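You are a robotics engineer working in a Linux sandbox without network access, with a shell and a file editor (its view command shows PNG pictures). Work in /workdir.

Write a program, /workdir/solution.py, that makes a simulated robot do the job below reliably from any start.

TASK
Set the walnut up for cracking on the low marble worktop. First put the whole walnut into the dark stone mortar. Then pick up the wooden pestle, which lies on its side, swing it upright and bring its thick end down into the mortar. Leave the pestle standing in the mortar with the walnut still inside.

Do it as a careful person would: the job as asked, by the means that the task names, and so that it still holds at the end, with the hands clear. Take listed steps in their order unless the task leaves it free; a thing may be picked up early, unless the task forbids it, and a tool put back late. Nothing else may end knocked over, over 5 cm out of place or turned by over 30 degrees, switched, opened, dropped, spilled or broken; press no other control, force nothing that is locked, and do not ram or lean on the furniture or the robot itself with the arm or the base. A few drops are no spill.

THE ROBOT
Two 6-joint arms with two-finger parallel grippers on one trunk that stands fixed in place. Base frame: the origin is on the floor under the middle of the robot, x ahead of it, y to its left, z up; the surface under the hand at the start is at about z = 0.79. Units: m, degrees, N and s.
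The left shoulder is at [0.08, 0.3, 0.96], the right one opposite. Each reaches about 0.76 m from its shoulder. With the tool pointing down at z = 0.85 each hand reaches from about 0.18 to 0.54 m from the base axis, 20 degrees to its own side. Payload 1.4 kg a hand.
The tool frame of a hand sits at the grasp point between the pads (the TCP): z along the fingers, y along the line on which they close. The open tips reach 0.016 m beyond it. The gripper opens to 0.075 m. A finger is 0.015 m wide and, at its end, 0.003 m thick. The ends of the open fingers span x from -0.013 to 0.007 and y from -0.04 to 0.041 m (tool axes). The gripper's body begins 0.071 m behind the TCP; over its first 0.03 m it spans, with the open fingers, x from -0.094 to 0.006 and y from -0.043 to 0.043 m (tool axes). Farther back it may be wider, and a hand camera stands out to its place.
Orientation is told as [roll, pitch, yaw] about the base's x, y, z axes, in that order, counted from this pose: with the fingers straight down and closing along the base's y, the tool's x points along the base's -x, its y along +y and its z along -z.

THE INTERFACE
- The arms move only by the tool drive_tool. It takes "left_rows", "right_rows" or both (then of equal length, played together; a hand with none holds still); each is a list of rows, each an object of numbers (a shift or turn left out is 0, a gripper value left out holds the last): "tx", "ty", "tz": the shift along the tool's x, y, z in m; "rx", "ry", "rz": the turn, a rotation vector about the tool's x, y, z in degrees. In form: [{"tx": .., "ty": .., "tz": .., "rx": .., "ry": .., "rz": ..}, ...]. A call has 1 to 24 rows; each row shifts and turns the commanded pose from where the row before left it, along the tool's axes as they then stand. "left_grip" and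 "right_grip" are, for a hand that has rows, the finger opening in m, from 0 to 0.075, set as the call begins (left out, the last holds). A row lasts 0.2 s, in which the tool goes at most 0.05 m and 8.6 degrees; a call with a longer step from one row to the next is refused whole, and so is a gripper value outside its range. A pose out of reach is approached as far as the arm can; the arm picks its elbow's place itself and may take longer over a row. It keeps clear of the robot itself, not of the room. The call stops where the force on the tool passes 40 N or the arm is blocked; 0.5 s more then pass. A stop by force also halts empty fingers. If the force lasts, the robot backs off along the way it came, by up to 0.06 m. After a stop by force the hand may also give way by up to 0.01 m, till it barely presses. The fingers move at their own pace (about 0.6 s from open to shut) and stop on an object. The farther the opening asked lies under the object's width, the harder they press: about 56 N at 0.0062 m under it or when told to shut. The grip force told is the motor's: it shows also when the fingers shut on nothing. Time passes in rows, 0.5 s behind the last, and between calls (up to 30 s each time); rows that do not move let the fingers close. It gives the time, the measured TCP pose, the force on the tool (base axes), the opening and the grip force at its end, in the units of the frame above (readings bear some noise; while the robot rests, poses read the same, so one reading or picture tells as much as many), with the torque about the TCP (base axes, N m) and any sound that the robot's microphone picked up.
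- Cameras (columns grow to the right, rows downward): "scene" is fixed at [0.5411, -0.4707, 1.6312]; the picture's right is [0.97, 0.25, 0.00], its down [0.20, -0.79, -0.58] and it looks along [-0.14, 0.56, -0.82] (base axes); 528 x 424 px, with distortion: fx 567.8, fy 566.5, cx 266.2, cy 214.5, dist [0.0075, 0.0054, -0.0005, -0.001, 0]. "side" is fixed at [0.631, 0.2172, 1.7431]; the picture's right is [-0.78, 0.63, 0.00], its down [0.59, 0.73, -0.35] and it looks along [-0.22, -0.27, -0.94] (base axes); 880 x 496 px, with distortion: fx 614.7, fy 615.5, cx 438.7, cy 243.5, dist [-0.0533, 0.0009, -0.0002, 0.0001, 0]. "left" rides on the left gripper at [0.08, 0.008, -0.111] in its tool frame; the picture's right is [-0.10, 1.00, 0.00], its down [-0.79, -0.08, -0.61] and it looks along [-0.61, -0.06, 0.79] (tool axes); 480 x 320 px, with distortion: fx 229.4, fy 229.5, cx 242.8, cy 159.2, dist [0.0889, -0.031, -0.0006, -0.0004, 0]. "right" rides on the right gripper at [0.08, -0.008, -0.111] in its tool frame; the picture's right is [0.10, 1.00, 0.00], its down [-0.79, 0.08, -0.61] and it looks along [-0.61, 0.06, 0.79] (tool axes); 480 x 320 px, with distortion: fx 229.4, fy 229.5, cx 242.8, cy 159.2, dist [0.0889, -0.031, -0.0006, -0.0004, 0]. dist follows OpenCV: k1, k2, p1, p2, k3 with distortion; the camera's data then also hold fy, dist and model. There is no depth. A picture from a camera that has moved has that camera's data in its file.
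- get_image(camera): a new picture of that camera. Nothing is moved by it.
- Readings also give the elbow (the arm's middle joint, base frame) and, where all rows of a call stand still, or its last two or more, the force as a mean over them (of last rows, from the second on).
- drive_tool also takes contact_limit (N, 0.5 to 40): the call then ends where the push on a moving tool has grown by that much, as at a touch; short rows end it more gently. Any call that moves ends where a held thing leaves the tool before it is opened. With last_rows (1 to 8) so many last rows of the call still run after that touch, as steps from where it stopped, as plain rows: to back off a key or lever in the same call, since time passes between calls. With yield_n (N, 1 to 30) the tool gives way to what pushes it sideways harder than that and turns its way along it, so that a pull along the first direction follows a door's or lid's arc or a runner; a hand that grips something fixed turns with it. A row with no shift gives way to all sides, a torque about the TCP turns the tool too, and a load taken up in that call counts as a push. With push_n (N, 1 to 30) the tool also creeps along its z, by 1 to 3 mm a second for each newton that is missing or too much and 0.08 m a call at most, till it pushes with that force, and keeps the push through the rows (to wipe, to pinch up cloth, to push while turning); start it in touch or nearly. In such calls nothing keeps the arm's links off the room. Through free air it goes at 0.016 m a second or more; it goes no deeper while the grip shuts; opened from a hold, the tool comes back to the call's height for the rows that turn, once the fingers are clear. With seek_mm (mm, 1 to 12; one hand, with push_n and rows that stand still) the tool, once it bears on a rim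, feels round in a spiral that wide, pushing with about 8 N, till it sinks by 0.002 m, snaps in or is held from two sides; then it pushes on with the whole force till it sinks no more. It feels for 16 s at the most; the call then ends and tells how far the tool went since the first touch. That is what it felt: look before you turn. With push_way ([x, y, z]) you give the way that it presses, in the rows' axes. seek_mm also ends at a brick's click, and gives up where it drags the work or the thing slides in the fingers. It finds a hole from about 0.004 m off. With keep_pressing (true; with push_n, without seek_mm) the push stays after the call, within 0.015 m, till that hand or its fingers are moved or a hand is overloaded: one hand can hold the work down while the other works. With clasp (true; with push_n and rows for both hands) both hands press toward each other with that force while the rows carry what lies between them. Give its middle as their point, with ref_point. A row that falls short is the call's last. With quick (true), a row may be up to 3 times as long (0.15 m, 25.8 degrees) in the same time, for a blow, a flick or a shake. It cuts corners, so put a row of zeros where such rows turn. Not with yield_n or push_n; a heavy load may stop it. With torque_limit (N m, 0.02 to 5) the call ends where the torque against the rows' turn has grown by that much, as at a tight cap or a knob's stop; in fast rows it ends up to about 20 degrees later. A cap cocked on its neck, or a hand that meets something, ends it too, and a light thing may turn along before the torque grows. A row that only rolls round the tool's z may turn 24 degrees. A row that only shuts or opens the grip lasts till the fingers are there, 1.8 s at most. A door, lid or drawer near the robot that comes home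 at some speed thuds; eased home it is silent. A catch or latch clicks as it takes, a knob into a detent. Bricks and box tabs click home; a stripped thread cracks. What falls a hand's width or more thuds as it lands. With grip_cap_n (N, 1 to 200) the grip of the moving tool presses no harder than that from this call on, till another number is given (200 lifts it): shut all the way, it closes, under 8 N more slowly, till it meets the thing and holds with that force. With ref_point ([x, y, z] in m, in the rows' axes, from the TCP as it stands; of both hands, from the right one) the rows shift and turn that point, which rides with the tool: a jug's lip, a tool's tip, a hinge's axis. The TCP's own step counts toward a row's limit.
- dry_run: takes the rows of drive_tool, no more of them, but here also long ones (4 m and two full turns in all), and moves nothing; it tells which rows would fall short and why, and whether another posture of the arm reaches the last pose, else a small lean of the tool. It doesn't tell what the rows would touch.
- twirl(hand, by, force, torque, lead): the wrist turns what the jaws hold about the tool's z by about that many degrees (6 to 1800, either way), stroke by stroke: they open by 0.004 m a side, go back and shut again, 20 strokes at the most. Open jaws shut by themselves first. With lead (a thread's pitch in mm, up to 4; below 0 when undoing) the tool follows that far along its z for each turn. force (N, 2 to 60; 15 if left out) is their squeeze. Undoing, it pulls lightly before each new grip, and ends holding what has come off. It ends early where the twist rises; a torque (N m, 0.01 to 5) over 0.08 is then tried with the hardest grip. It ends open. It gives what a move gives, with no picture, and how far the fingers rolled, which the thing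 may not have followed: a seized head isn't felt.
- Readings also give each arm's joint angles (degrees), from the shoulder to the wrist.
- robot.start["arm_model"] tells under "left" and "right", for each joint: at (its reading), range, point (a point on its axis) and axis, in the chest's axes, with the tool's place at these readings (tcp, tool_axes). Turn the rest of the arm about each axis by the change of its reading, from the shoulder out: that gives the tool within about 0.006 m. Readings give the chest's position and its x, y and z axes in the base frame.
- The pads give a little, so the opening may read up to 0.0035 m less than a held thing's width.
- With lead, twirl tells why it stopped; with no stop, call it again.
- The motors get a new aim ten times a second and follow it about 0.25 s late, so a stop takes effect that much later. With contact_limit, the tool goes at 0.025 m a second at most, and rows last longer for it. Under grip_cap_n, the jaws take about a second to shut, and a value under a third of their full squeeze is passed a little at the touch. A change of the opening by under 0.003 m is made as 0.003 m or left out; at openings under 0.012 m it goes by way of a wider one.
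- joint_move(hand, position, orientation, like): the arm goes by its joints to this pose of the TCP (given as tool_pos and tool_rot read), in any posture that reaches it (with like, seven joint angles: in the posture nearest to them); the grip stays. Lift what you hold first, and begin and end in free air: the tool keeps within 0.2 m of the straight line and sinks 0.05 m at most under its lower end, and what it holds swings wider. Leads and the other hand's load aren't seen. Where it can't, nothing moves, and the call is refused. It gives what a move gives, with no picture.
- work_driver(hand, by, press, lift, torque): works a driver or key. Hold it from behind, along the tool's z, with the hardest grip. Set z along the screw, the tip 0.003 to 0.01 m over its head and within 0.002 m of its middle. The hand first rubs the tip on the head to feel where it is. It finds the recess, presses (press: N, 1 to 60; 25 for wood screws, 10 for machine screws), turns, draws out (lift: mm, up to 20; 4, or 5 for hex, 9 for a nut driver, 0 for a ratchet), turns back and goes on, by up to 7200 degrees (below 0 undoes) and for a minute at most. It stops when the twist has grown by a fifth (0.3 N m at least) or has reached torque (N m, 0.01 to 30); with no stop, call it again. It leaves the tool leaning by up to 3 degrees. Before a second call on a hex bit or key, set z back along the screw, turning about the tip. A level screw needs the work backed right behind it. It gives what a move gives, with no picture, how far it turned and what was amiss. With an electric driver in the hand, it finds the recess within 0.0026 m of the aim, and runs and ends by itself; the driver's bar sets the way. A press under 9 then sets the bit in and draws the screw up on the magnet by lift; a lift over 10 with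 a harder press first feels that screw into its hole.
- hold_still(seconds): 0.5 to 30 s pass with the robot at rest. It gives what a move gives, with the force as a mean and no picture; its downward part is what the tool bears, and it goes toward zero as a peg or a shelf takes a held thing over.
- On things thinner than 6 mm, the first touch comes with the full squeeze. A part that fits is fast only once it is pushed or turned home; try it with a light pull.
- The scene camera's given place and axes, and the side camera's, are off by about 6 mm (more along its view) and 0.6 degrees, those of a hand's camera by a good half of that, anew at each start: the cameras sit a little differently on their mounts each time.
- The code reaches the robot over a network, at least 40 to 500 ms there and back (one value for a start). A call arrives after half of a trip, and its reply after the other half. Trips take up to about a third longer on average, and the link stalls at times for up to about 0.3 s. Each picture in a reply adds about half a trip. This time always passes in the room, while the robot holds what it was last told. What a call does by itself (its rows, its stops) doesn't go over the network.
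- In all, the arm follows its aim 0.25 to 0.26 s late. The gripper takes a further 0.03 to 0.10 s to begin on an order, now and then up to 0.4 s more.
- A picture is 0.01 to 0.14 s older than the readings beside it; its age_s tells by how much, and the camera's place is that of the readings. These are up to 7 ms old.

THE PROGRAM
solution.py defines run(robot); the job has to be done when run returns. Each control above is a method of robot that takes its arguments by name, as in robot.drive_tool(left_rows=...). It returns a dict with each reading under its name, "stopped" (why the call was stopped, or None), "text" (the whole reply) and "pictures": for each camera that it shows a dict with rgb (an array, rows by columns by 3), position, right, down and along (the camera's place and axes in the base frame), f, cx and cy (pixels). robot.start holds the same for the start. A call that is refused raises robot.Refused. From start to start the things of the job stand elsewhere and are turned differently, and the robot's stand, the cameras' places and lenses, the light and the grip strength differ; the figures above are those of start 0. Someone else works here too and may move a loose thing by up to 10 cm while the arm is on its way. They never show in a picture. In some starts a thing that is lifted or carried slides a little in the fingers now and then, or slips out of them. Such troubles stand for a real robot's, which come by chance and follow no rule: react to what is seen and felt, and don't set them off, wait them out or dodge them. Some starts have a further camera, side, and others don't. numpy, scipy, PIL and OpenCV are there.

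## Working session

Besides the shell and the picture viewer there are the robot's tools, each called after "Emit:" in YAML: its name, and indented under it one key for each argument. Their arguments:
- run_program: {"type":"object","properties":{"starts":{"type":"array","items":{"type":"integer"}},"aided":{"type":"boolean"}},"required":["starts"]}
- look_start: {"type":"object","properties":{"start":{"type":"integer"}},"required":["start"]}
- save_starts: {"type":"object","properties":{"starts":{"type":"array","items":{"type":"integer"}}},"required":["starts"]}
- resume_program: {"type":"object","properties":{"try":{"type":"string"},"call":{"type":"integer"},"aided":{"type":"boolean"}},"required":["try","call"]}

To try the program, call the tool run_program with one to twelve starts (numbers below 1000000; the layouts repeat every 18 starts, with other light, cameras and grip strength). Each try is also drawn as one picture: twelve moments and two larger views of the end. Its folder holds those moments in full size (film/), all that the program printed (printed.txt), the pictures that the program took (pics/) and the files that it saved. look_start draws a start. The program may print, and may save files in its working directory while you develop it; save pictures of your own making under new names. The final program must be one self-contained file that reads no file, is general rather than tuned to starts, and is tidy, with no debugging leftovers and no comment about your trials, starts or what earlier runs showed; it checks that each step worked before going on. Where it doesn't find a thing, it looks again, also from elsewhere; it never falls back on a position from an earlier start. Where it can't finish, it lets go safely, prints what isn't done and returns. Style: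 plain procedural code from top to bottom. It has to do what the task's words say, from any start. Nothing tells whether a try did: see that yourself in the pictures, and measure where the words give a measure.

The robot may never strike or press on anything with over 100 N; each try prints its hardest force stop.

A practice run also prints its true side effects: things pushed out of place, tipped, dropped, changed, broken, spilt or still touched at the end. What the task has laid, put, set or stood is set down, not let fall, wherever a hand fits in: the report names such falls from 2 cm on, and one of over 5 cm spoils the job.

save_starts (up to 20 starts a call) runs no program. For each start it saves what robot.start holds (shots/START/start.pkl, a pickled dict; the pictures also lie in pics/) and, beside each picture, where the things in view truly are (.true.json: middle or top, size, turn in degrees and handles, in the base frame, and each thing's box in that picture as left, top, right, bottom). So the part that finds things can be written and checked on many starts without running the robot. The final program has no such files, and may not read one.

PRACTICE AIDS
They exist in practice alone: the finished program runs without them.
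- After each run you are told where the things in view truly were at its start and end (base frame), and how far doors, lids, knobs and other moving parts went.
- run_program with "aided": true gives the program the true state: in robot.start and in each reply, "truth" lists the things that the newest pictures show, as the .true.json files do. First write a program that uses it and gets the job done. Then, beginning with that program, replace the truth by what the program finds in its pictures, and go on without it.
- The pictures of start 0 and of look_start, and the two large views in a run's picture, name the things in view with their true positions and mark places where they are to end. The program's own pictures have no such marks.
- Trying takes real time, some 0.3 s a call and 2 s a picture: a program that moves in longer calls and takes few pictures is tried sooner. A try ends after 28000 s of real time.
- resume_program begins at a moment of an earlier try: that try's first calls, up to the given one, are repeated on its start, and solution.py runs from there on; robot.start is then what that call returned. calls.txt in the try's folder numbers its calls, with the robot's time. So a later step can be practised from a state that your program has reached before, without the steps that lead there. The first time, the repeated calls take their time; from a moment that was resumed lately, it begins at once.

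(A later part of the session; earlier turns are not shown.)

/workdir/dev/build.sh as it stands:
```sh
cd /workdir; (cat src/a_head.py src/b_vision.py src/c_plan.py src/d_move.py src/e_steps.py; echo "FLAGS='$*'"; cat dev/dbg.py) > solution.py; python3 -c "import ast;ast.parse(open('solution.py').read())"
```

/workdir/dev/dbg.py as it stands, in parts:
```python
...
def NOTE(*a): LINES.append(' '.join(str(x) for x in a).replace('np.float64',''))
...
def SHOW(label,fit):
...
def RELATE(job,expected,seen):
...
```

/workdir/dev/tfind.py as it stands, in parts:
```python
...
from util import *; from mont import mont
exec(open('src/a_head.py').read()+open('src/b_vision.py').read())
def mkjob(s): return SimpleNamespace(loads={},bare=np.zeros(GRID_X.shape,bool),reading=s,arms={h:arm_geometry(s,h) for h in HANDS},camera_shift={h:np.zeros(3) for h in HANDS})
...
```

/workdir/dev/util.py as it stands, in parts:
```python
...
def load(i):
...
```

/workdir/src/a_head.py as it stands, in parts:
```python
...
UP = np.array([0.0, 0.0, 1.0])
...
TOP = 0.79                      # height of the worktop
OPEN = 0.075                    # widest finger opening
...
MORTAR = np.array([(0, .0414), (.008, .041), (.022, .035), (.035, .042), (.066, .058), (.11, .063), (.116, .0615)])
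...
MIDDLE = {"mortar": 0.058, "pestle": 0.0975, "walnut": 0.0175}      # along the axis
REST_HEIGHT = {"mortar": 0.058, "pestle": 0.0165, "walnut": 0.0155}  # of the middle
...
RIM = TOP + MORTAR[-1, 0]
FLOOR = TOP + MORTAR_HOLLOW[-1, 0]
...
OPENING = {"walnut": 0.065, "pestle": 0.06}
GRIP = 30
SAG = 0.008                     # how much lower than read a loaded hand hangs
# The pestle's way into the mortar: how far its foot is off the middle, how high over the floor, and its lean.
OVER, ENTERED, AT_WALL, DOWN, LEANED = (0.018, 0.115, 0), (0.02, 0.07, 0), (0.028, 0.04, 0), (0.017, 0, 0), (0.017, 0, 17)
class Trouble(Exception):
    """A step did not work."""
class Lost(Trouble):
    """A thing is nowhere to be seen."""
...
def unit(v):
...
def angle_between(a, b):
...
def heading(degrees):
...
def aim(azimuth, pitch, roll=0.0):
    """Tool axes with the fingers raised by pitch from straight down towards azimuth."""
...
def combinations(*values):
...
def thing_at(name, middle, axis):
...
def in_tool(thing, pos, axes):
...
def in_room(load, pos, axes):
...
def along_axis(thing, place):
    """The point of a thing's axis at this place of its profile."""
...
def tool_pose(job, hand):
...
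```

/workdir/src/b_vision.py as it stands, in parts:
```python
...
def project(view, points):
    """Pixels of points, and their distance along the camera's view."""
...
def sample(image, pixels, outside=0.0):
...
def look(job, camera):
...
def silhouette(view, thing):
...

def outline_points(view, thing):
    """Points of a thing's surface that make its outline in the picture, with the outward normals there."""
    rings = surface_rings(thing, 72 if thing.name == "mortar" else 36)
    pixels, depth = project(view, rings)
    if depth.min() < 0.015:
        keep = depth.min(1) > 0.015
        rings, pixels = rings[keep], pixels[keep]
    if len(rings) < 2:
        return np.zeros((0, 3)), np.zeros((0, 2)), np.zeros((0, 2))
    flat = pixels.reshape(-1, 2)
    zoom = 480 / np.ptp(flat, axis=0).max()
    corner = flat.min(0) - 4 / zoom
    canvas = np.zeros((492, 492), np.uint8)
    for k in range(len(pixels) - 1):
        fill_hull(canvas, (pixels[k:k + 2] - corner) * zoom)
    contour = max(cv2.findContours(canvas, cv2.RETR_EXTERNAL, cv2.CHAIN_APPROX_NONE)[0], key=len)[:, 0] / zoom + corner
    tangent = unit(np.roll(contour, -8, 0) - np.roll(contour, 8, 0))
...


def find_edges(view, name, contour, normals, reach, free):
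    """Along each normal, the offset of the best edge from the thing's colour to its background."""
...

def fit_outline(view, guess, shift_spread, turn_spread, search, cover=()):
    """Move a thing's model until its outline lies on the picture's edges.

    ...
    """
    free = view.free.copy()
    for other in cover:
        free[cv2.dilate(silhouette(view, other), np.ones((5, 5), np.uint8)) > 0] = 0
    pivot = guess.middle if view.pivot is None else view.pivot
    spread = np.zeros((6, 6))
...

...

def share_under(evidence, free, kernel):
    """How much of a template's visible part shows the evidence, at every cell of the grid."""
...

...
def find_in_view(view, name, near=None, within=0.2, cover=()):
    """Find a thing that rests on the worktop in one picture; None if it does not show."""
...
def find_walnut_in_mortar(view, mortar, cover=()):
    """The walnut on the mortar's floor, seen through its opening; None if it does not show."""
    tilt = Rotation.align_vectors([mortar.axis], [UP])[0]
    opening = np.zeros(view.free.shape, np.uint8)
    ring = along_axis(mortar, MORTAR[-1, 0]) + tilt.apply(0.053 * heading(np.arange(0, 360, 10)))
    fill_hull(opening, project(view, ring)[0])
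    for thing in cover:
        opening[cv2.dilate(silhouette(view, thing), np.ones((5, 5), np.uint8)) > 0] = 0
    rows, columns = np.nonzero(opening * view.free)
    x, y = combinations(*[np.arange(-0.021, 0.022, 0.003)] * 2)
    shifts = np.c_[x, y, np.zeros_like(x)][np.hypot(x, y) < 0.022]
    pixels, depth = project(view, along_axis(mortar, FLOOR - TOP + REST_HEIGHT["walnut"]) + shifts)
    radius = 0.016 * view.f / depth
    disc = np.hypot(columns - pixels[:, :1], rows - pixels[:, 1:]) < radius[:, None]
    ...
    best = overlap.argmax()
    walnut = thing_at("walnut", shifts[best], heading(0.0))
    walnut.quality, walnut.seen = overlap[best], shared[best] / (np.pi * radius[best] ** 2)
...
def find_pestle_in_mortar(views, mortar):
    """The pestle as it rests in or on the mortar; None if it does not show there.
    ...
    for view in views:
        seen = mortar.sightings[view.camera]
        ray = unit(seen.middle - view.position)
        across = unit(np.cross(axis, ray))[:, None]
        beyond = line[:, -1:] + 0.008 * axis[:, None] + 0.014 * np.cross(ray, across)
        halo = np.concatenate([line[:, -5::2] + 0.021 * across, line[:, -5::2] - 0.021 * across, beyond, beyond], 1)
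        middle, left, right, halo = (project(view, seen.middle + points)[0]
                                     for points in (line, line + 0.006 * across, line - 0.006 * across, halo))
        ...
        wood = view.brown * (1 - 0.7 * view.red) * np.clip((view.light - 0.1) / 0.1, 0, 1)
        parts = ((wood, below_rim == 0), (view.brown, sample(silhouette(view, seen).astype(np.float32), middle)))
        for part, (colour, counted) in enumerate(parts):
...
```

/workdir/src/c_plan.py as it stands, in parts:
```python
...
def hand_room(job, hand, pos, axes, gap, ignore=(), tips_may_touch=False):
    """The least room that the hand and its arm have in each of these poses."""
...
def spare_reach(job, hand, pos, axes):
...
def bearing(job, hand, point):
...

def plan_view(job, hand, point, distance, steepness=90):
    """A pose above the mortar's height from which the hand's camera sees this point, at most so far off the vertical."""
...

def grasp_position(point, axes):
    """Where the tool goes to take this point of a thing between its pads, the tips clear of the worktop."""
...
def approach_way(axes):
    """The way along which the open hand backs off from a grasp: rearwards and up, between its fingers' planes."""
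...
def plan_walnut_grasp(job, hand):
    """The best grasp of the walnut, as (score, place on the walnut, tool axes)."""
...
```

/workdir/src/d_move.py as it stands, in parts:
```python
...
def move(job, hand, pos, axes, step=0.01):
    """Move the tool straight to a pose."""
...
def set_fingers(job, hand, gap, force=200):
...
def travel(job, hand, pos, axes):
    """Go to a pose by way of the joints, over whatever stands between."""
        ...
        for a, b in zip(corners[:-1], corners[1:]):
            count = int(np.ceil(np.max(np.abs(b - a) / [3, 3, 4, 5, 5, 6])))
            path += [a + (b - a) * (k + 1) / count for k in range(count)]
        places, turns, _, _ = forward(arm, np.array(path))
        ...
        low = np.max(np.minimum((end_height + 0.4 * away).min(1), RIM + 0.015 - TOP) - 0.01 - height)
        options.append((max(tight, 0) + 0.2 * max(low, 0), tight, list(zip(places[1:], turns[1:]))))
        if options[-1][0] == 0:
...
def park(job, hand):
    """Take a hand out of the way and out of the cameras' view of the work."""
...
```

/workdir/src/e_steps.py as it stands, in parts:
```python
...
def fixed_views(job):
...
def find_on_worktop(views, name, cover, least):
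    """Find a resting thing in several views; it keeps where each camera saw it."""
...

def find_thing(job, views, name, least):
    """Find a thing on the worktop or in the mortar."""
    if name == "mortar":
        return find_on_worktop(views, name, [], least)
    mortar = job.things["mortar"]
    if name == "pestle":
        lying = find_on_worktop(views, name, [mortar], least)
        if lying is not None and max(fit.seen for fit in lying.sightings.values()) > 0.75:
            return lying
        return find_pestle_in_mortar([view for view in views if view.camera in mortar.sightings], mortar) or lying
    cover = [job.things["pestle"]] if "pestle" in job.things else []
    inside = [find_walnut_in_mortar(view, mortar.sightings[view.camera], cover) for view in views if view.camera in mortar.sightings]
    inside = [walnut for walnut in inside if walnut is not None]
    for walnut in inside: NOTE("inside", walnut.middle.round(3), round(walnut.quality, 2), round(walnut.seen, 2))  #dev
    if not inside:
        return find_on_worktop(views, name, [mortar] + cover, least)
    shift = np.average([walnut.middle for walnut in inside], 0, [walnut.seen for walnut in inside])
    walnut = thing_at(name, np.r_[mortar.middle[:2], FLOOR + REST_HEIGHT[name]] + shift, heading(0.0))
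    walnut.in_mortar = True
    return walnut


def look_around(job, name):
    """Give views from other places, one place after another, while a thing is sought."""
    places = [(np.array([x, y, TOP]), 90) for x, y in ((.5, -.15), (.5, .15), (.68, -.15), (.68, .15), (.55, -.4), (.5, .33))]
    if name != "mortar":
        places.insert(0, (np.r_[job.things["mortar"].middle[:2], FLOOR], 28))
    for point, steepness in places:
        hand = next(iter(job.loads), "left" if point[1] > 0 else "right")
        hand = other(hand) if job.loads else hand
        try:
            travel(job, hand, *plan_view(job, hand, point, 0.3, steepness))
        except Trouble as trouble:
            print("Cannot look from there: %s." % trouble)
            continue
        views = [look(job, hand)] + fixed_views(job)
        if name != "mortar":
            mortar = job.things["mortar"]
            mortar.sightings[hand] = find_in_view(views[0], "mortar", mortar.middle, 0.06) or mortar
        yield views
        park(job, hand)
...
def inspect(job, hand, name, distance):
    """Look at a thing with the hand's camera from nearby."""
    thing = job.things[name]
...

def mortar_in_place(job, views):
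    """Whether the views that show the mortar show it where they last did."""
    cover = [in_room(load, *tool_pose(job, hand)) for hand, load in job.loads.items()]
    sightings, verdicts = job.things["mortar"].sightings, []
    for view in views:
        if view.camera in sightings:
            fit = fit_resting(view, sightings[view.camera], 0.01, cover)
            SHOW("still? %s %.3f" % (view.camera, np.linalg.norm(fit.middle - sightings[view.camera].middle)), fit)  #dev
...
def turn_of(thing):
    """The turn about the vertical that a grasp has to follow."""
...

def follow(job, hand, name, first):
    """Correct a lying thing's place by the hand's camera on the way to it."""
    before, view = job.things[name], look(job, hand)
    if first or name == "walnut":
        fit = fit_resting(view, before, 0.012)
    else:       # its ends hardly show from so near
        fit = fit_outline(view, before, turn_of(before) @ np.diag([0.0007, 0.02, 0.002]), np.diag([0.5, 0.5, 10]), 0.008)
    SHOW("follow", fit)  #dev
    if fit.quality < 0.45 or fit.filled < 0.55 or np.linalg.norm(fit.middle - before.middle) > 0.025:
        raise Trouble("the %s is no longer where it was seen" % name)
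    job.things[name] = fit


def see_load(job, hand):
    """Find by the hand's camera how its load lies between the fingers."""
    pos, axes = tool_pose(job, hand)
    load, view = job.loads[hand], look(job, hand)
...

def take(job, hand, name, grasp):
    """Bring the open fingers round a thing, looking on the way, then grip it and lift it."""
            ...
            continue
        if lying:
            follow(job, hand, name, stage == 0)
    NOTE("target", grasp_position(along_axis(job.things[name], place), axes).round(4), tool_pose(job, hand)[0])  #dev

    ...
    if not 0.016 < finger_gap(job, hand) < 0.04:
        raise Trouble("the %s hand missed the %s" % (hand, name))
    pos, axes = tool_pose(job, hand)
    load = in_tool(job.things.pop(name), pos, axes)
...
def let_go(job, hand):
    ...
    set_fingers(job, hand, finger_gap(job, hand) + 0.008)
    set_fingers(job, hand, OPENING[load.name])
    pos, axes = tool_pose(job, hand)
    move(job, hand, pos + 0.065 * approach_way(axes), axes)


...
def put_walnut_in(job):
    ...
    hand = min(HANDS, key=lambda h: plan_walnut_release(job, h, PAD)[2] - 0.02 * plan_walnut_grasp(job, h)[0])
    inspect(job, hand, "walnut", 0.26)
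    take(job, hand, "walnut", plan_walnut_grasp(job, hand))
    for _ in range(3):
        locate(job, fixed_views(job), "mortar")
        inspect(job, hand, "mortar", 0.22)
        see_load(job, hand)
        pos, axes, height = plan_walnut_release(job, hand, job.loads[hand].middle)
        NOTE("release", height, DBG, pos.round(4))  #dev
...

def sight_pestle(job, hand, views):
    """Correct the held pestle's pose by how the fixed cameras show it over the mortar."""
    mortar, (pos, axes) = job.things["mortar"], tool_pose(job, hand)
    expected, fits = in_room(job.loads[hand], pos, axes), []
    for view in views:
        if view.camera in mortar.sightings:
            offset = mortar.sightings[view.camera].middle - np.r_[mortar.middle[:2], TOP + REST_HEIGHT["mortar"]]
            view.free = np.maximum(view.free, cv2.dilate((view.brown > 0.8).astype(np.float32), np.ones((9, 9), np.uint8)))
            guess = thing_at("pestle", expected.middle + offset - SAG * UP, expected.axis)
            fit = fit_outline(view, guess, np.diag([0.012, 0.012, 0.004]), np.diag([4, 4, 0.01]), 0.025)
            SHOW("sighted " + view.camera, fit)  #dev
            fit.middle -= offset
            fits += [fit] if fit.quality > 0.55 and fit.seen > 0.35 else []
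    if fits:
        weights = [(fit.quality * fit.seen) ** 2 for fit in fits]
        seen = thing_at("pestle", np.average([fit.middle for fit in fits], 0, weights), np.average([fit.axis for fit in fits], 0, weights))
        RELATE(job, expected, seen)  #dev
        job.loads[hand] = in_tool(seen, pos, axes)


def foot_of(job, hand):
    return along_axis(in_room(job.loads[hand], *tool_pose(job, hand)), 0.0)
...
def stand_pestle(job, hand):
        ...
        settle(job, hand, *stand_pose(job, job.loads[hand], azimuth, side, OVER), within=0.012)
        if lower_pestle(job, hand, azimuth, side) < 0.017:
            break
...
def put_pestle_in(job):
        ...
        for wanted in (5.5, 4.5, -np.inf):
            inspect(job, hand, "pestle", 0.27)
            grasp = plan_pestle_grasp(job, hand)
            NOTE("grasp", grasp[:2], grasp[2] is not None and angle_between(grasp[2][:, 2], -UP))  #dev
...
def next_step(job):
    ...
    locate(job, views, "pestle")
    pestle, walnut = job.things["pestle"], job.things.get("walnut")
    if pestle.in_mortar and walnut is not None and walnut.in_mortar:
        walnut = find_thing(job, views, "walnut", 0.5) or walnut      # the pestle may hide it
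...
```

```bash
cd /workdir && cp -r src src_v2 && python3 - <<'E'
s=open('src/b_vision.py').read()
a=s.index('def fit_outline'); b=s.index('def share_under')
s=s[:a]+'''def measure_outline(view, free, thing, search):
    """Compare a thing's outline with the picture, seeking the edges so far from it."""
    points, contour, normals = outline_points(view, thing)
    per_metre = view.f / max(np.linalg.norm(thing.middle - view.position), 0.05)
    close = max(1.2, 0.0015 * per_metre)
    reach = max(2 * close, search * per_metre)
    offset, strength, visible = find_edges(view, thing.name, contour, normals, reach, free)
    return SimpleNamespace(view=view, free=free, points=points, contour=contour, normals=normals, per_metre=per_metre,
                           offset=offset, strength=strength, visible=visible,
                           close=np.full(len(points), close), reach=np.full(len(points), reach))


def rate_fit(thing, outlines):
    """Note how much of a fitted thing is seen, lies on edges, has its colour and has marble round it."""
    agree, visible, apart, coloured, area = [], [], [], 0, 0
    for outline in outlines:
        view = outline.view
        agree += list(outline.strength * (np.abs(outline.offset) < outline.close))
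        visible += list(outline.visible)
        rim = outline.contour + outline.normals * max(3.0, 0.005 * outline.per_metre)
        apart += list(sample(view.marble, rim) * outline.visible)
        mask = silhouette(view, thing)
        margin = np.ones((2 * int(0.008 * outline.per_metre) + 1,) * 2, np.uint8)
        inside, around = mask * outline.free, (cv2.dilate(mask, margin) - mask) * outline.free
        coloured += (inside * (1 - view.brown if thing.name == "mortar" else view.brown)).sum()
        area += inside.sum() + (thing.name != "mortar") * (around * view.brown).sum()
    thing.seen = sum(visible) / max(len(visible), 1)
    thing.quality = sum(agree) / max(sum(visible), 0.3 * len(visible), 1)
    thing.filled = coloured / max(area, 1)
    thing.apart = sum(apart) / max(sum(visible), 1)


def fit_outline(views, guess, shift_spread, turn_spread, search, cover=(), pivot=None):
    """Move a thing's model until its outline lies on the pictures' edges.

    The spreads tell how far it may be shifted and turned, as 3 x 3 matrices whose columns are
    one standard deviation each.  It tilts about the pivot, if one is given, or else about its middle.
    """
    masks = [view.free * ~covered(view, cover, 5) for view in views]
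    spread = np.zeros((6, 6))
    spread[:3, :3], spread[3:, 3:] = shift_spread, np.radians(turn_spread)

    def placed(state):
        change = spread @ state
        middle = guess.middle + change[:3]
        if pivot is not None:
            middle = pivot + Rotation.from_rotvec(change[3:] * [1, 1, 0]).apply(middle - pivot)
        return middle, Rotation.from_rotvec(change[3:])

    state = np.zeros(6)
    for share in (1, 1, 0.6, 0.4, 0.2, 0.1, 0, 0):
        middle, rotation = placed(state)
        thing = thing_at(guess.name, middle, rotation.apply(guess.axis))
        outlines = [measure_outline(view, free, thing, share * search) for view, free in zip(views, masks)]
        offset, strength, close, reach = (np.concatenate([getattr(outline, name) for outline in outlines])
                                          for name in ("offset", "strength", "close", "reach"))
        slopes = []
        for nudge in np.eye(6) * 0.01:
            moved, turned = placed(state + nudge)
            change = (turned * rotation.inv()).as_matrix()
            slopes.append(np.concatenate([
                ((project(o.view, moved + (o.points - middle) @ change.T)[0] - project(o.view, o.points)[0]) * o.normals).sum(1)
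                for o in outlines]) / 0.01)
        slopes, step = np.array(slopes).T, np.zeros(6)
        for scale in (reach, reach / 2, reach / 3, reach / 4):
            weight = strength / (1 + ((offset - slopes @ step) / scale) ** 2) ** 2 / (2 * np.maximum(close, reach / 4)) ** 2
            step = np.linalg.solve(slopes.T @ (slopes * weight[:, None]) + np.eye(6), slopes.T @ (weight * offset) - state)
        state = state + step
    rate_fit(thing, outlines)
    thing.strain = np.linalg.norm(state)  #dev
    return thing


def fit_resting(view, guess, search, cover=()):
    """Fit a thing that stands on the worktop; a hand's camera may be tilted from where it is read."""
    tilt = 0.3 if view.pivot is None else 3.0
    yaw = {"mortar": 0.01, "pestle": 15.0, "walnut": 60.0}[guess.name]
    return fit_outline([view], guess, np.diag([0.03, 0.03, 0.004]), np.diag([tilt, tilt, yaw]), search, cover, view.pivot)


def align(view, seen, mortar):
    """Set a camera's place and axes right, so that the mortar that it has seen stands upright where it is known to be."""
    rotation = Rotation.align_vectors([UP], [seen.axis])[0].as_matrix()
    view.position = np.r_[mortar.middle[:2], TOP + MIDDLE["mortar"]] + rotation @ (view.position - seen.middle)
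    view.axes = view.axes @ rotation.T


'''+s[b:]
s=s.replace('''def outline_points(view, thing):''','''def covered(view, things, margin=1):
    """The pixels that these things cover, widened by a square of so many pixels."""
    mask = sum((silhouette(view, thing) for thing in things), np.zeros(view.free.shape, np.uint8))
    return cv2.dilate(mask, np.ones((margin, margin), np.uint8)) > 0


def outline_points(view, thing):''')
s=s.replace('''    free = view.free.copy()
    for other in cover:
        free[silhouette(view, other) > 0] = 0
''','''    free = view.free * ~covered(view, cover)
''')
s=s.replace('''    for thing in cover:
        opening[cv2.dilate(silhouette(view, thing), np.ones((5, 5), np.uint8)) > 0] = 0
    rows, columns = np.nonzero(opening * view.free)
''','''    rows, columns = np.nonzero(opening * view.free * ~covered(view, cover, 5))
''')
open('src/b_vision.py','w').write(s)

s=open('src/c_plan.py').read()
a=s.index('def plan_view'); b=s.index('def grasp_position')
s=s[:a]+'''def plan_view(job, hand, point, distance, slant=(0, 90)):
    """A pose above the mortar's height from which the hand's camera sees this point, its view so far off the vertical."""
    steep = slant[1] < 45
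    swing, pitch, far, roll, side = combinations((-30, -15, 0, 15, 30), range(0, 71, 5), distance + np.array([0, 0.03, 0.06, 0.1]),
                                                 (0, -60, 60, -105, 105) if steep else (0,), (0, -0.45, 0.45) if steep else (0,))
    axes = aim(bearing(job, hand, point) + swing, pitch, roll)
    ray = np.einsum("nij,nj->ni", axes, unit(np.c_[np.full_like(side, -0.38), side, np.full_like(side, 0.92)]))
    pos = point - far[:, None] * ray - axes @ [0.08, 0, -0.111]
    cost = pitch + np.abs(swing) + np.abs(roll) / 2 + 20 * np.abs(side) + 300 * far
    off_vertical = np.degrees(np.arccos(-ray[:, 2]))
    good = (spare_reach(job, hand, pos, axes) > 6) & (pos[:, 2] > RIM + 0.03) & (off_vertical >= slant[0]) & (off_vertical < slant[1])
    pos, axes, cost = pos[good], axes[good], cost[good]
    good = hand_room(job, hand, pos, axes, OPEN) > (0.06 if other(hand) in job.loads else 0.025)
    if not good.any():
        raise Trouble("the %s hand finds no place to look from" % hand)
    best = np.where(good, cost, np.inf).argmin()
    return pos[best], axes[best]


'''+s[b:]
open('src/c_plan.py','w').write(s)

s=open('src/d_move.py').read()
s=s.replace('''            count = int(np.ceil(np.max(np.abs(b - a) / [3, 3, 4, 5, 5, 6])))
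''','''            count = 4 * int(np.ceil(np.max(np.abs(b - a) / [3, 3, 4, 5, 5, 6])))
''').replace("list(zip(places[1:], turns[1:]))","list(zip(places[4::4], turns[4::4]))")
open('src/d_move.py','w').write(s)
E
grep -n "fit_outline\|pivot" src/e_steps.py; python3 dev/tfind.py "range(6)" | cut -c1-200
```

```text
119:        fit = fit_outline(view, before, turn_of(before) @ np.diag([0.0007, 0.02, 0.002]), np.diag([0.5, 0.5, 10]), 0.008)
130:    view.pivot = None
132:        fit = fit_outline(view, in_room(load, pos, axes), axes @ np.diag([0.006, 0.001, 0.006]), np.diag([20, 20, 20]), 0.01)
137:        fits = [fit_outline(view, in_room(guess, pos, axes), axes @ np.diag([0.004, 0.001, 0.003]), axes @ np.diag([0.01, 5, 1]), 0.008)
241:            fit = fit_outline(view, guess, np.diag([0.012, 0.012, 0.004]), np.diag([4, 4, 0.01]), 0.025)
[ 0.3 26.6 93.2 60.1  0.3  0.3] 27.852980262934636 [-0.3, 26.6, 0.0, 93.1, 60.1, 90.3, -0.2]
(array([ 20.,  30.,  60., -20.,  35.,  70.]), np.float64(41.46170538688626))
[-0.2 26.7 93.3 59.7  0.4 -0.3] 28.304279575070126 [-0.2, 26.8, 0.0, 93.2, 59.7, 89.6, -0.3]
(array([ 20.,  30.,  60., -20.,  35.,  70.]), np.float64(41.44606979582343))
mortar 12 mean [2.2 1.6 0.9] sd [6.3 4.9 1.6] max [13.2 10.   3.4] Qmin [0.76 1.   0.83 0.9  0.55] Qmed [0.92 1.   0.92 1.   0.77]
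   false [(0.5, 0.83, 1.0, 0.85, 0.38, 3, 'scene'), (0.38, 1.0, 1.0, 0.88, 0.34, 4, 'scene'), (0.35, 1.0, 1.0, 0.96, 0.33, 2, 'scene'), (0.29, 1.0, 0.97, 0.94, 0.26, 2, 'side')]
walnut 12 mean [ 1.5  1.7 -0. ] sd [7.  4.9 0.1] max [15.1  9.8  0.3] Qmin [0.75 0.7  0.72 0.93 0.48] Qmed [0.96 1.   0.86 1.   0.64]
   false [(0.48, 1.0, 0.67, 0.79, 0.17, 3, 'side'), (0.48, 1.0, 0.66, 0.77, 0.17, 3, 'side'), (0.6, 1.0, 0.63, 0.66, 0.16, 1, 'side'), (0.59, 1.0, 0.62, 0.67, 0.15, 1, 'side')]
pestle 12 mean [ 2.9  1.6 -0.9] sd [6.2 4.5 0.3] max [12.8 10.7  1.4] Qmin [0.59 0.79 0.73 0.61 0.3 ] Qmed [0.96 1.   0.82 1.   0.58]
   false [(0.69, 1.0, 0.67, 0.61, 0.19, 2, 'scene'), (0.59, 1.0, 0.55, 0.93, 0.17, 4, 'side'), (0.59, 1.0, 0.55, 0.93, 0.16, 5, 'side'), (0.57, 1.0, 0.53, 0.93, 0.15, 2, 'side')]
10.098931312561035
```

```bash
cd /workdir && python3 - <<'E'
s=open('src/b_vision.py').read()
a=s.index('def align('); b=s.index('def share_under')
s=s[:a]+'''def aligned(views, mortar):
    """The views that show the mortar, their cameras set right by where it is known to stand."""
    result = []
    for view in views:
        if view.camera in mortar.sightings:
            seen, view = mortar.sightings[view.camera], SimpleNamespace(**vars(view))
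            rotation = Rotation.align_vectors([UP], [seen.axis])[0].as_matrix()
            view.position, view.axes = mortar.middle + rotation @ (view.position - seen.middle), view.axes @ rotation.T
            result.append(view)
    return result


'''+s[b:]
s=s.replace('''    tilt = Rotation.align_vectors([mortar.axis], [UP])[0]
    opening = np.zeros(view.free.shape, np.uint8)
    ring = along_axis(mortar, MORTAR[-1, 0]) + tilt.apply(0.053 * heading(np.arange(0, 360, 10)))
''','''    opening = np.zeros(view.free.shape, np.uint8)
    ring = along_axis(mortar, MORTAR[-1, 0]) + 0.053 * heading(np.arange(0, 360, 10))
''')
s=s.replace('''    shifts = np.c_[x, y, np.zeros_like(x)][np.hypot(x, y) < 0.022]
    pixels, depth = project(view, along_axis(mortar, FLOOR - TOP + REST_HEIGHT["walnut"]) + shifts)
''','''    places = np.c_[x, y, np.zeros_like(x)][np.hypot(x, y) < 0.022] + along_axis(mortar, FLOOR - TOP + REST_HEIGHT["walnut"])
    pixels, depth = project(view, places)
''').replace('thing_at("walnut", shifts[best], heading(0.0))','thing_at("walnut", places[best], heading(0.0))')
s=s.replace('''        seen = mortar.sightings[view.camera]
        ray = unit(seen.middle - view.position)
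''','''        ray = unit(mortar.middle - view.position)
''').replace("project(view, seen.middle + points)","project(view, mortar.middle + points)").replace("silhouette(view, seen).astype","silhouette(view, mortar).astype")
open('src/b_vision.py','w').write(s)

s=open('src/e_steps.py').read()
a=s.index('def find_thing'); b=s.index('def mortar_in_place')
s=s[:a]+'''def find_thing(job, views, name, least):
    """Find a thing on the worktop or in the mortar."""
    if name == "mortar":
        return find_on_worktop(views, name, [], least)
    mortar = job.things["mortar"]
    if name == "pestle":
        lying = find_on_worktop(views, name, [mortar], least)
        if lying is not None and max(fit.seen for fit in lying.sightings.values()) > 0.75:
            return lying
        return find_pestle_in_mortar(aligned(views, mortar), mortar) or lying
    cover = [job.things["pestle"]] if "pestle" in job.things else []
    inside = [find_walnut_in_mortar(view, mortar, cover) for view in aligned(views, mortar)]
    inside = [walnut for walnut in inside if walnut is not None]
    for walnut in inside: NOTE("inside", (walnut.middle - mortar.middle).round(3), round(walnut.quality, 2), round(walnut.seen, 2))  #dev
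    if not inside:
        return find_on_worktop(views, name, [mortar] + cover, least)
    walnut = thing_at(name, np.average([fit.middle for fit in inside], 0, [fit.seen for fit in inside]), heading(0.0))
    walnut.in_mortar = True
    return walnut


def held_things(job):
    return [in_room(load, *tool_pose(job, hand)) for hand, load in job.loads.items()]


def look_from(job, hand, point, slant):
    """Bring a hand's camera to look at a point, and note where it shows the mortar; gives no view if it can't get there."""
    try:
        travel(job, hand, *plan_view(job, hand, point, 0.3, slant))
    except Trouble as trouble:
        print("Cannot look from there: %s." % trouble)
        return []
    view = look(job, hand)
    if "mortar" in job.things:
        mortar = job.things["mortar"]
        mortar.sightings.pop(hand, None)
        seen = find_in_view(view, "mortar", mortar.middle, 0.06, held_things(job))
        SHOW("from hand", seen)  #dev
        if seen is not None:
            mortar.sightings[hand] = seen
    return [view]


def look_across_mortar(job, hand):
    """A view from the side of what stands in the mortar or hangs over it."""
    return look_from(job, hand, np.r_[job.things["mortar"].middle[:2], RIM], (55, 75))


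def locate(job, views, name):
    """Find a thing in these views, or else from other places, one after another."""
    places = [(np.array([x, y, TOP]), (0, 90)) for x, y in LOOKOUTS]
    if name != "mortar":
        places.insert(0, (np.r_[job.things["mortar"].middle[:2], FLOOR], (0, 28)))
    thing = find_thing(job, views, name, 0.3)
    while thing is None:
        if not places:
            raise Lost("the %s is not to be found" % name)
        point, slant = places.pop(0)
        hand = other(*job.loads) if job.loads else "left" if point[1] > 0 else "right"
        thing = find_thing(job, look_from(job, hand, point, slant) + fixed_views(job), name, 0.25)
        park(job, hand)
    job.things[name] = thing
    SHOW("located %s" % thing.in_mortar, thing)  #dev


def inspect(job, hand, name, distance):
    """Look at a thing with the hand's camera from nearby."""
    thing = job.things[name]
    travel(job, hand, *plan_view(job, hand, thing.middle + (0.05 * UP if name == "mortar" else 0), distance))
    fit = find_in_view(look(job, hand), name, thing.middle, 0.14)
    SHOW("close", fit)  #dev
    if fit is None or np.linalg.norm(fit.middle - thing.middle) > 0.04:
        return False
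    if name == "mortar":
        thing.middle[:2], thing.sightings[hand] = fit.middle[:2], fit
    else:
        job.things[name] = fit
    return True


'''+s[b:]
s=s.replace('''    """Look at a thing with the hand's camera from nearby."""''','''    """Correct a thing's place by the hand's camera from nearby; tells whether it is still there."""''')
s=s.replace('''    cover = [in_room(load, *tool_pose(job, hand)) for hand, load in job.loads.items()]
    sightings, verdicts''','''    sightings, verdicts''').replace("sightings[view.camera], 0.01, cover)","sightings[view.camera], 0.01, held_things(job))")

a=s.index('def follow'); b=s.index('def see_load')
s=s[:a]+'''def follow(job, hand, name, first):
    """Correct a lying thing's place by the hand's camera on the way to it; tells whether it is still there."""
    before, view = job.things[name], look(job, hand)
    fit = fit_resting(view, before, 0.012)
    if name == "pestle" and not first:      # from so near its ends may not show, and the fit may slide along it
        spread = turn_of(before) @ np.diag([0.0007, 0.02, 0.002])
        steady = fit_outline([view], before, spread, np.diag([0.5, 0.5, 10]), 0.008, pivot=view.pivot)
        NOTE("loose %.2f steady %.2f" % (fit.quality, steady.quality))  #dev
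        fit = fit if fit.quality > steady.quality + 0.15 else steady
    SHOW("follow", fit)  #dev
    if fit.quality > 0.45:
        job.things[name] = fit
    return fit.filled > 0.55 and np.linalg.norm(fit.middle - before.middle) < 0.025


'''+s[b:]
s=s.replace("    view.pivot = None\n","").replace("fit_outline(view, in_room(load","fit_outline([view], in_room(load").replace("fit_outline(view, in_room(guess","fit_outline([view], in_room(guess")
s=s.replace('''        if lying:
            follow(job, hand, name, stage == 0)
''','''        if lying and not follow(job, hand, name, stage == 0):
            back_off(job, hand)
            raise Trouble("the %s is no longer where it was seen" % name)
''')
s=s.replace('''        raise Trouble("the %s hand missed the %s" % (hand, name))
''','''        set_fingers(job, hand, OPENING[name])
        back_off(job, hand)
        raise Trouble("the %s hand missed the %s" % (hand, name))
''')
s=s.replace('''    set_fingers(job, hand, OPENING[load.name])
    pos, axes = tool_pose(job, hand)
    move(job, hand, pos + 0.065 * approach_way(axes), axes)
''','''    set_fingers(job, hand, OPENING[load.name])
    back_off(job, hand)
''')
s=s.replace('''def take(job, hand, name, grasp):''','''def back_off(job, hand):
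    """Draw the open fingers away from what lies between them."""
    pos, axes = tool_pose(job, hand)
    move(job, hand, pos + 0.065 * approach_way(axes), axes)


def take(job, hand, name, grasp):''')
s=s.replace('''    inspect(job, hand, "walnut", 0.26)
    take(job, hand, "walnut", plan_walnut_grasp(job, hand))
    for _ in range(3):
        locate(job, fixed_views(job), "mortar")
        inspect(job, hand, "mortar", 0.22)
        see_load(job, hand)
''','''    if not inspect(job, hand, "walnut", 0.26):
        raise Trouble("the walnut is no longer where it was seen")
    take(job, hand, "walnut", plan_walnut_grasp(job, hand))
    for attempt in range(4):
        if attempt:
            locate(job, fixed_views(job), "mortar")
        if not inspect(job, hand, "mortar", 0.22):
            continue
        see_load(job, hand)
''')
a=s.index('def sight_pestle'); b=s.index('def foot_of')
s=s[:a]+'''def sight_pestle(job, hand, views):
    """Correct the held pestle's pose by how the cameras show it over the mortar."""
    pos, axes = tool_pose(job, hand)
    expected = in_room(job.loads[hand], pos, axes)
    views = aligned(views, job.things["mortar"])
    for view in views:
        view.free = np.maximum(view.free, cv2.dilate((view.brown > 0.8).astype(np.float32), np.ones((9, 9), np.uint8)))
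    fits = [fit_outline(views, thing_at("pestle", expected.middle - sag * UP, expected.axis),
                        np.diag([0.012, 0.012, 0.004 * len(views)]), np.diag([4, 4, 0.01]), 0.025)
            for sag in SAGS[:2 * len(views) - 1]]
    for fit in fits: SHOW("sighted", fit)  #dev
    fit = max(fits, key=lambda fit: fit.quality * fit.seen ** 0.5, default=None)
    if fit is not None and fit.quality > 0.5 and fit.seen > 0.3:
        RELATE(job, expected, fit)  #dev
        job.loads[hand] = in_tool(fit, pos, axes)


'''+s[b:]
s=s.replace('''        sight_pestle(job, hand, views)
''','''        sight_pestle(job, hand, look_across_mortar(job, other(hand)) + views)
''').replace("side) < 0.017:","side) < 0.013:")
s=s.replace('''            inspect(job, hand, "pestle", 0.27)
''','''            if not inspect(job, hand, "pestle", 0.27):
                raise Trouble("the pestle is no longer where it was seen")
''')
s=s.replace('''    pestle, walnut = job.things["pestle"], job.things.get("walnut")
''','''    if job.things["pestle"].in_mortar and (angle_between(job.things["pestle"].axis, UP) > 30 or not job.pestle_set):
        hand = "left" if job.things["mortar"].middle[1] > 0 else "right"
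        locate(job, look_across_mortar(job, hand) + views, "pestle")
        park(job, hand)
    pestle, walnut = job.things["pestle"], job.things.get("walnut")
''')
open('src/e_steps.py','w').write(s)
s=open('src/a_head.py').read()
s=s.replace('''SAG = 0.008                     # how much lower than read a loaded hand hangs
''','''SAGS = (0.01, -0.005, 0.025)    # guesses at how much lower than read the held pestle hangs
LOOKOUTS = ((.5, -.15), (.5, .15), (.68, -.15), (.68, .15), (.55, -.4), (.5, .33))
''')
open('src/a_head.py','w').write(s)
E
grep -n "SAG" src/*.py | cut -c1-120; sh dev/build.sh noside; python3 -c "import pyflakes" 2>&1
```

```text
src/a_head.py:40:SAGS = (0.01, -0.005, 0.025)    # guesses at how much lower than read the held pestle hangs
src/e_steps.py:263:            for sag in SAGS[:2 * len(views) - 1]]
Traceback (most recent call last):
  File "<string>", line 1, in <module>
    import pyflakes
ModuleNotFoundError: No module named 'pyflakes'
```

Emit:
run_program:
  starts: [28,29,35]
  aided: true

```text
start 28: the program ran to its end; ended at 138 s after 91 calls; force stops 0; side effects: none; picture: runs/012_start28/film.png
truly, at the start (base frame, m): walnut middle [0.517, -0.13, 0.806], turned 112.0 degrees; stone mortar middle [0.685, -0.109, 0.848], turned -86.0 degrees; pestle middle [0.6, 0.2, 0.807], turned 0.0 degrees; curtain ring middle [0.382, -0.316, 0.7], slid to 0.0 (shut 0.0, open 0.558); curtain ring middle [0.382, 0.368, 0.7], slid to 0.0 (shut 0.0, open 0.08); curtain ring middle [0.382, 0.226, 0.7], slid to 0.0 (shut 0.0, open 0.159); curtain ring middle [0.382, -0.202, 0.7], slid to 0.0 (shut 0.0, open 0.478); curtain ring middle [0.382, -0.405, 0.7], slid to 0.0 (shut 0.0, open 0.638); curtain ring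 middle [0.382, -0.494, 0.7], slid to 0.0 (shut 0.0, open 0.718); curtain ring middle [0.382, 0.105, 0.7], slid to 0.0 (shut 0.0, open 0.239); curtain ring middle [0.382, -0.09, 0.7], slid to 0.0 (shut 0.0, open 0.399); pecorino piece middle [0.67, -0.34, 0.825], turned -96.0 degrees; pecorino piece middle [0.67, -0.4, 0.825], turned -82.0 degrees; wooden board middle [0.7, -0.37, 0.8], turned -90.0 degrees; dry bread crust middle [0.725, -0.34, 0.825], turned -98.0 degrees; dry bread crust middle [0.725, -0.4, 0.825], turned -95.0 degrees
truly, at the end (base frame, m): walnut middle [0.703, -0.109, 0.835], turned 89.0 degrees; stone mortar middle [0.685, -0.109, 0.848], turned -87.0 degrees; pestle middle [0.655, -0.137, 0.915], turned 152.0 degrees; curtain ring middle [0.382, -0.202, 0.7], slid to 0.0 (shut 0.0, open 0.478); pecorino piece middle [0.67, -0.34, 0.825], turned -96.0 degrees; pecorino piece middle [0.67, -0.4, 0.825], turned -82.0 degrees; curtain ring middle [0.382, -0.09, 0.7], slid to 0.0 (shut 0.0, open 0.399); wooden board middle [0.7, -0.37, 0.8], turned -90.0 degrees; dry bread crust middle [0.725, -0.34, 0.825], turned -98.0 degrees; dry bread crust middle [0.725, -0.4, 0.825], turned -95.0 degrees; curtain ring middle [0.382, -0.001, 0.7], slid to 0.0 (shut 0.0, open 0.319)
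truly, parts that move: curtain ring slides from 0 (shut) to 558 (open) mm: 0 at the start, 0 to 0 on the way, 0 at the end; curtain ring slides from 0 (shut) to 80 (open) mm: 0 at the start, 0 to 0 on the way, 0 at the end; curtain ring slides from 0 (shut) to 159 (open) mm: 0 at the start, 0 to 0 on the way, 0 at the end; curtain ring slides from 0 (shut) to 478 (open) mm: 0 at the start, 0 to 0 on the way, 0 at the end; curtain ring slides from 0 (shut) to 638 (open) mm: 0 at the start, 0 to 0 on the way, 0 at the end; curtain ring slides from 0 (shut) to 718 (open) mm: 0 at the start, 0 to 0 on the way, 0 at the end; curtain ring slides from 0 (shut) to 239 (open) mm: 0 at the start, 0 to 0 on the way, 0 at the end; curtain ring slides from 0 (shut) to 399 (open) mm: 0 at the start, 0 to 0 on the way, 0 at the end
The walnut is in the mortar and the pestle stands in it.

start 29: the program ran to its end; ended at 147 s after 96 calls; force stops 0; side effects: none; picture: runs/012_start29/film.png
truly, at the start (base frame, m): walnut middle [0.644, -0.238, 0.806], turned -151.0 degrees; stone mortar middle [0.685, -0.032, 0.848], turned -156.0 degrees; pestle middle [0.6, 0.1, 0.807], turned 0.0 degrees; curtain ring middle [0.382, -0.302, 0.7], slid to 0.0 (shut 0.0, open 0.478); curtain ring middle [0.382, 0.268, 0.7], slid to 0.0 (shut 0.0, open 0.08); curtain ring middle [0.382, -0.19, 0.7], slid to 0.0 (shut 0.0, open 0.399); curtain ring middle [0.382, -0.416, 0.7], slid to 0.0 (shut 0.0, open 0.558); curtain ring middle [0.382, 0.126, 0.7], slid to 0.0 (shut 0.0, open 0.159); curtain ring middle [0.382, -0.101, 0.7], slid to 0.0 (shut 0.0, open 0.319); curtain ring middle [0.382, -0.505, 0.7], slid to 0.0 (shut 0.0, open 0.638); pecorino piece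 middle [0.67, -0.44, 0.825], turned -96.0 degrees; curtain ring middle [0.382, 0.635, 0.87], slid to 0.0 (shut 0.0, open 0.08); pecorino piece middle [0.67, -0.5, 0.825], turned -82.0 degrees; curtain ring middle [0.382, 0.005, 0.7], slid to 0.0 (shut 0.0, open 0.239); wooden board middle [0.7, -0.47, 0.8], turned -90.0 degrees; dry bread crust middle [0.725, -0.44, 0.825], turned -98.0 degrees
truly, at the end (base frame, m): walnut middle [0.694, -0.015, 0.836], turned -126.0 degrees; stone mortar middle [0.685, -0.032, 0.848], turned -156.0 degrees; pestle middle [0.67, -0.071, 0.915], turned 166.0 degrees; curtain ring middle [0.382, -0.302, 0.7], slid to 0.0 (shut 0.0, open 0.478); curtain ring middle [0.382, 0.268, 0.7], slid to 0.0 (shut 0.0, open 0.08); curtain ring middle [0.382, -0.19, 0.7], slid to 0.0 (shut 0.0, open 0.399); curtain ring middle [0.382, -0.416, 0.7], slid to 0.0 (shut 0.0, open 0.558); curtain ring middle [0.382, -0.101, 0.7], slid to 0.0 (shut 0.0, open 0.319); pecorino piece middle [0.67, -0.44, 0.825], turned -96.0 degrees; curtain ring middle [0.382, 0.635, 0.87], slid to 0.0 (shut 0.0, open 0.08); pecorino piece middle [0.67, -0.5, 0.825], turned -82.0 degrees; dry bread crust middle [0.725, -0.44, 0.825], turned -98.0 degrees; wooden board middle [0.7, -0.47, 0.8], turned -90.0 degrees; curtain ring middle [0.382, 0.005, 0.7], slid to 0.0 (shut 0.0, open 0.239); dry bread crust middle [0.725, -0.5, 0.825], turned -95.0 degrees
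truly, parts that move: curtain ring slides from 0 (shut) to 478 (open) mm: 0 at the start, 0 to 0 on the way, 0 at the end; curtain ring slides from 0 (shut) to 80 (open) mm: 0 at the start, 0 to 0 on the way, 0 at the end; curtain ring slides from 0 (shut) to 399 (open) mm: 0 at the start, 0 to 0 on the way, 0 at the end; curtain ring slides from 0 (shut) to 558 (open) mm: 0 at the start, 0 to 0 on the way, 0 at the end; curtain ring slides from 0 (shut) to 159 (open) mm: 0 at the start, 0 to 0 on the way, 0 at the end; curtain ring slides from 0 (shut) to 319 (open) mm: 0 at the start, 0 to 0 on the way, 0 at the end; curtain ring slides from 0 (shut) to 638 (open) mm: 0 at the start, 0 to 0 on the way, 0 at the end; curtain ring slides from 0 (shut) to 239 (open) mm: 0 at the start, 0 to 0 on the way, 0 at the end
The walnut is in the mortar and the pestle stands in it.

start 35: the program ran to its end; ended at 146 s after 87 calls; force stops 0; side effects: none; picture: runs/012_start35/film.png
truly, at the start (base frame, m): walnut middle [0.595, -0.103, 0.806], turned 146.0 degrees; stone mortar middle [0.471, -0.015, 0.848], turned -74.0 degrees; pestle middle [0.55, 0.2, 0.807], turned 0.0 degrees; curtain ring middle [0.332, -0.316, 0.7], slid to 0.0 (shut 0.0, open 0.558); pecorino piece middle [0.62, -0.34, 0.825], turned -96.0 degrees; pecorino piece middle [0.62, -0.4, 0.825], turned -82.0 degrees; wooden board middle [0.65, -0.37, 0.8], turned -90.0 degrees; curtain ring middle [0.332, 0.105, 0.7], slid to 0.0 (shut 0.0, open 0.239); dry bread crust middle [0.675, -0.34, 0.825], turned -98.0 degrees; curtain ring middle [0.332, -0.09, 0.7], slid to 0.0 (shut 0.0, open 0.399); dry bread crust middle [0.675, -0.4, 0.825], turned -95.0 degrees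; bowl middle [0.665, -0.65, 0.821], turned 103.0 degrees
truly, at the end (base frame, m): walnut middle [0.401, -0.037, 0.835], turned 140.0 degrees; stone mortar middle [0.409, -0.021, 0.848], turned -75.0 degrees; pestle middle [0.443, 0.005, 0.915], turned 136.0 degrees; pecorino piece middle [0.62, -0.34, 0.825], turned -96.0 degrees; curtain ring middle [0.332, -0.316, 0.7], slid to 0.0 (shut 0.0, open 0.558); pecorino piece middle [0.62, -0.4, 0.825], turned -82.0 degrees; wooden board middle [0.65, -0.37, 0.8], turned -90.0 degrees; dry bread crust middle [0.675, -0.34, 0.825], turned -98.0 degrees; dry bread crust middle [0.675, -0.4, 0.825], turned -95.0 degrees
truly, parts that move: curtain ring slides from 0 (shut) to 558 (open) mm: 0 at the start, 0 to 0 on the way, 0 at the end; curtain ring slides from 0 (shut) to 239 (open) mm: 0 at the start, 0 to 0 on the way, 0 at the end; curtain ring slides from 0 (shut) to 399 (open) mm: 0 at the start, 0 to 0 on the way, 0 at the end; curtain ring slides from 0 (shut) to 478 (open) mm: 0 at the start, 0 to 0 on the way, 0 at the end; curtain ring slides from 0 (shut) to 159 (open) mm: 0 at the start, 0 to 0 on the way, 0 at the end; curtain ring slides from 0 (shut) to 319 (open) mm: 0 at the start, 0 to 0 on the way, 0 at the end; curtain ring slides from 0 (shut) to 80 (open) mm: 0 at the start, 0 to 0 on the way, 0 at the end
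Trying again: the mortar has been moved.
The walnut is in the mortar and the pestle stands in it.
```

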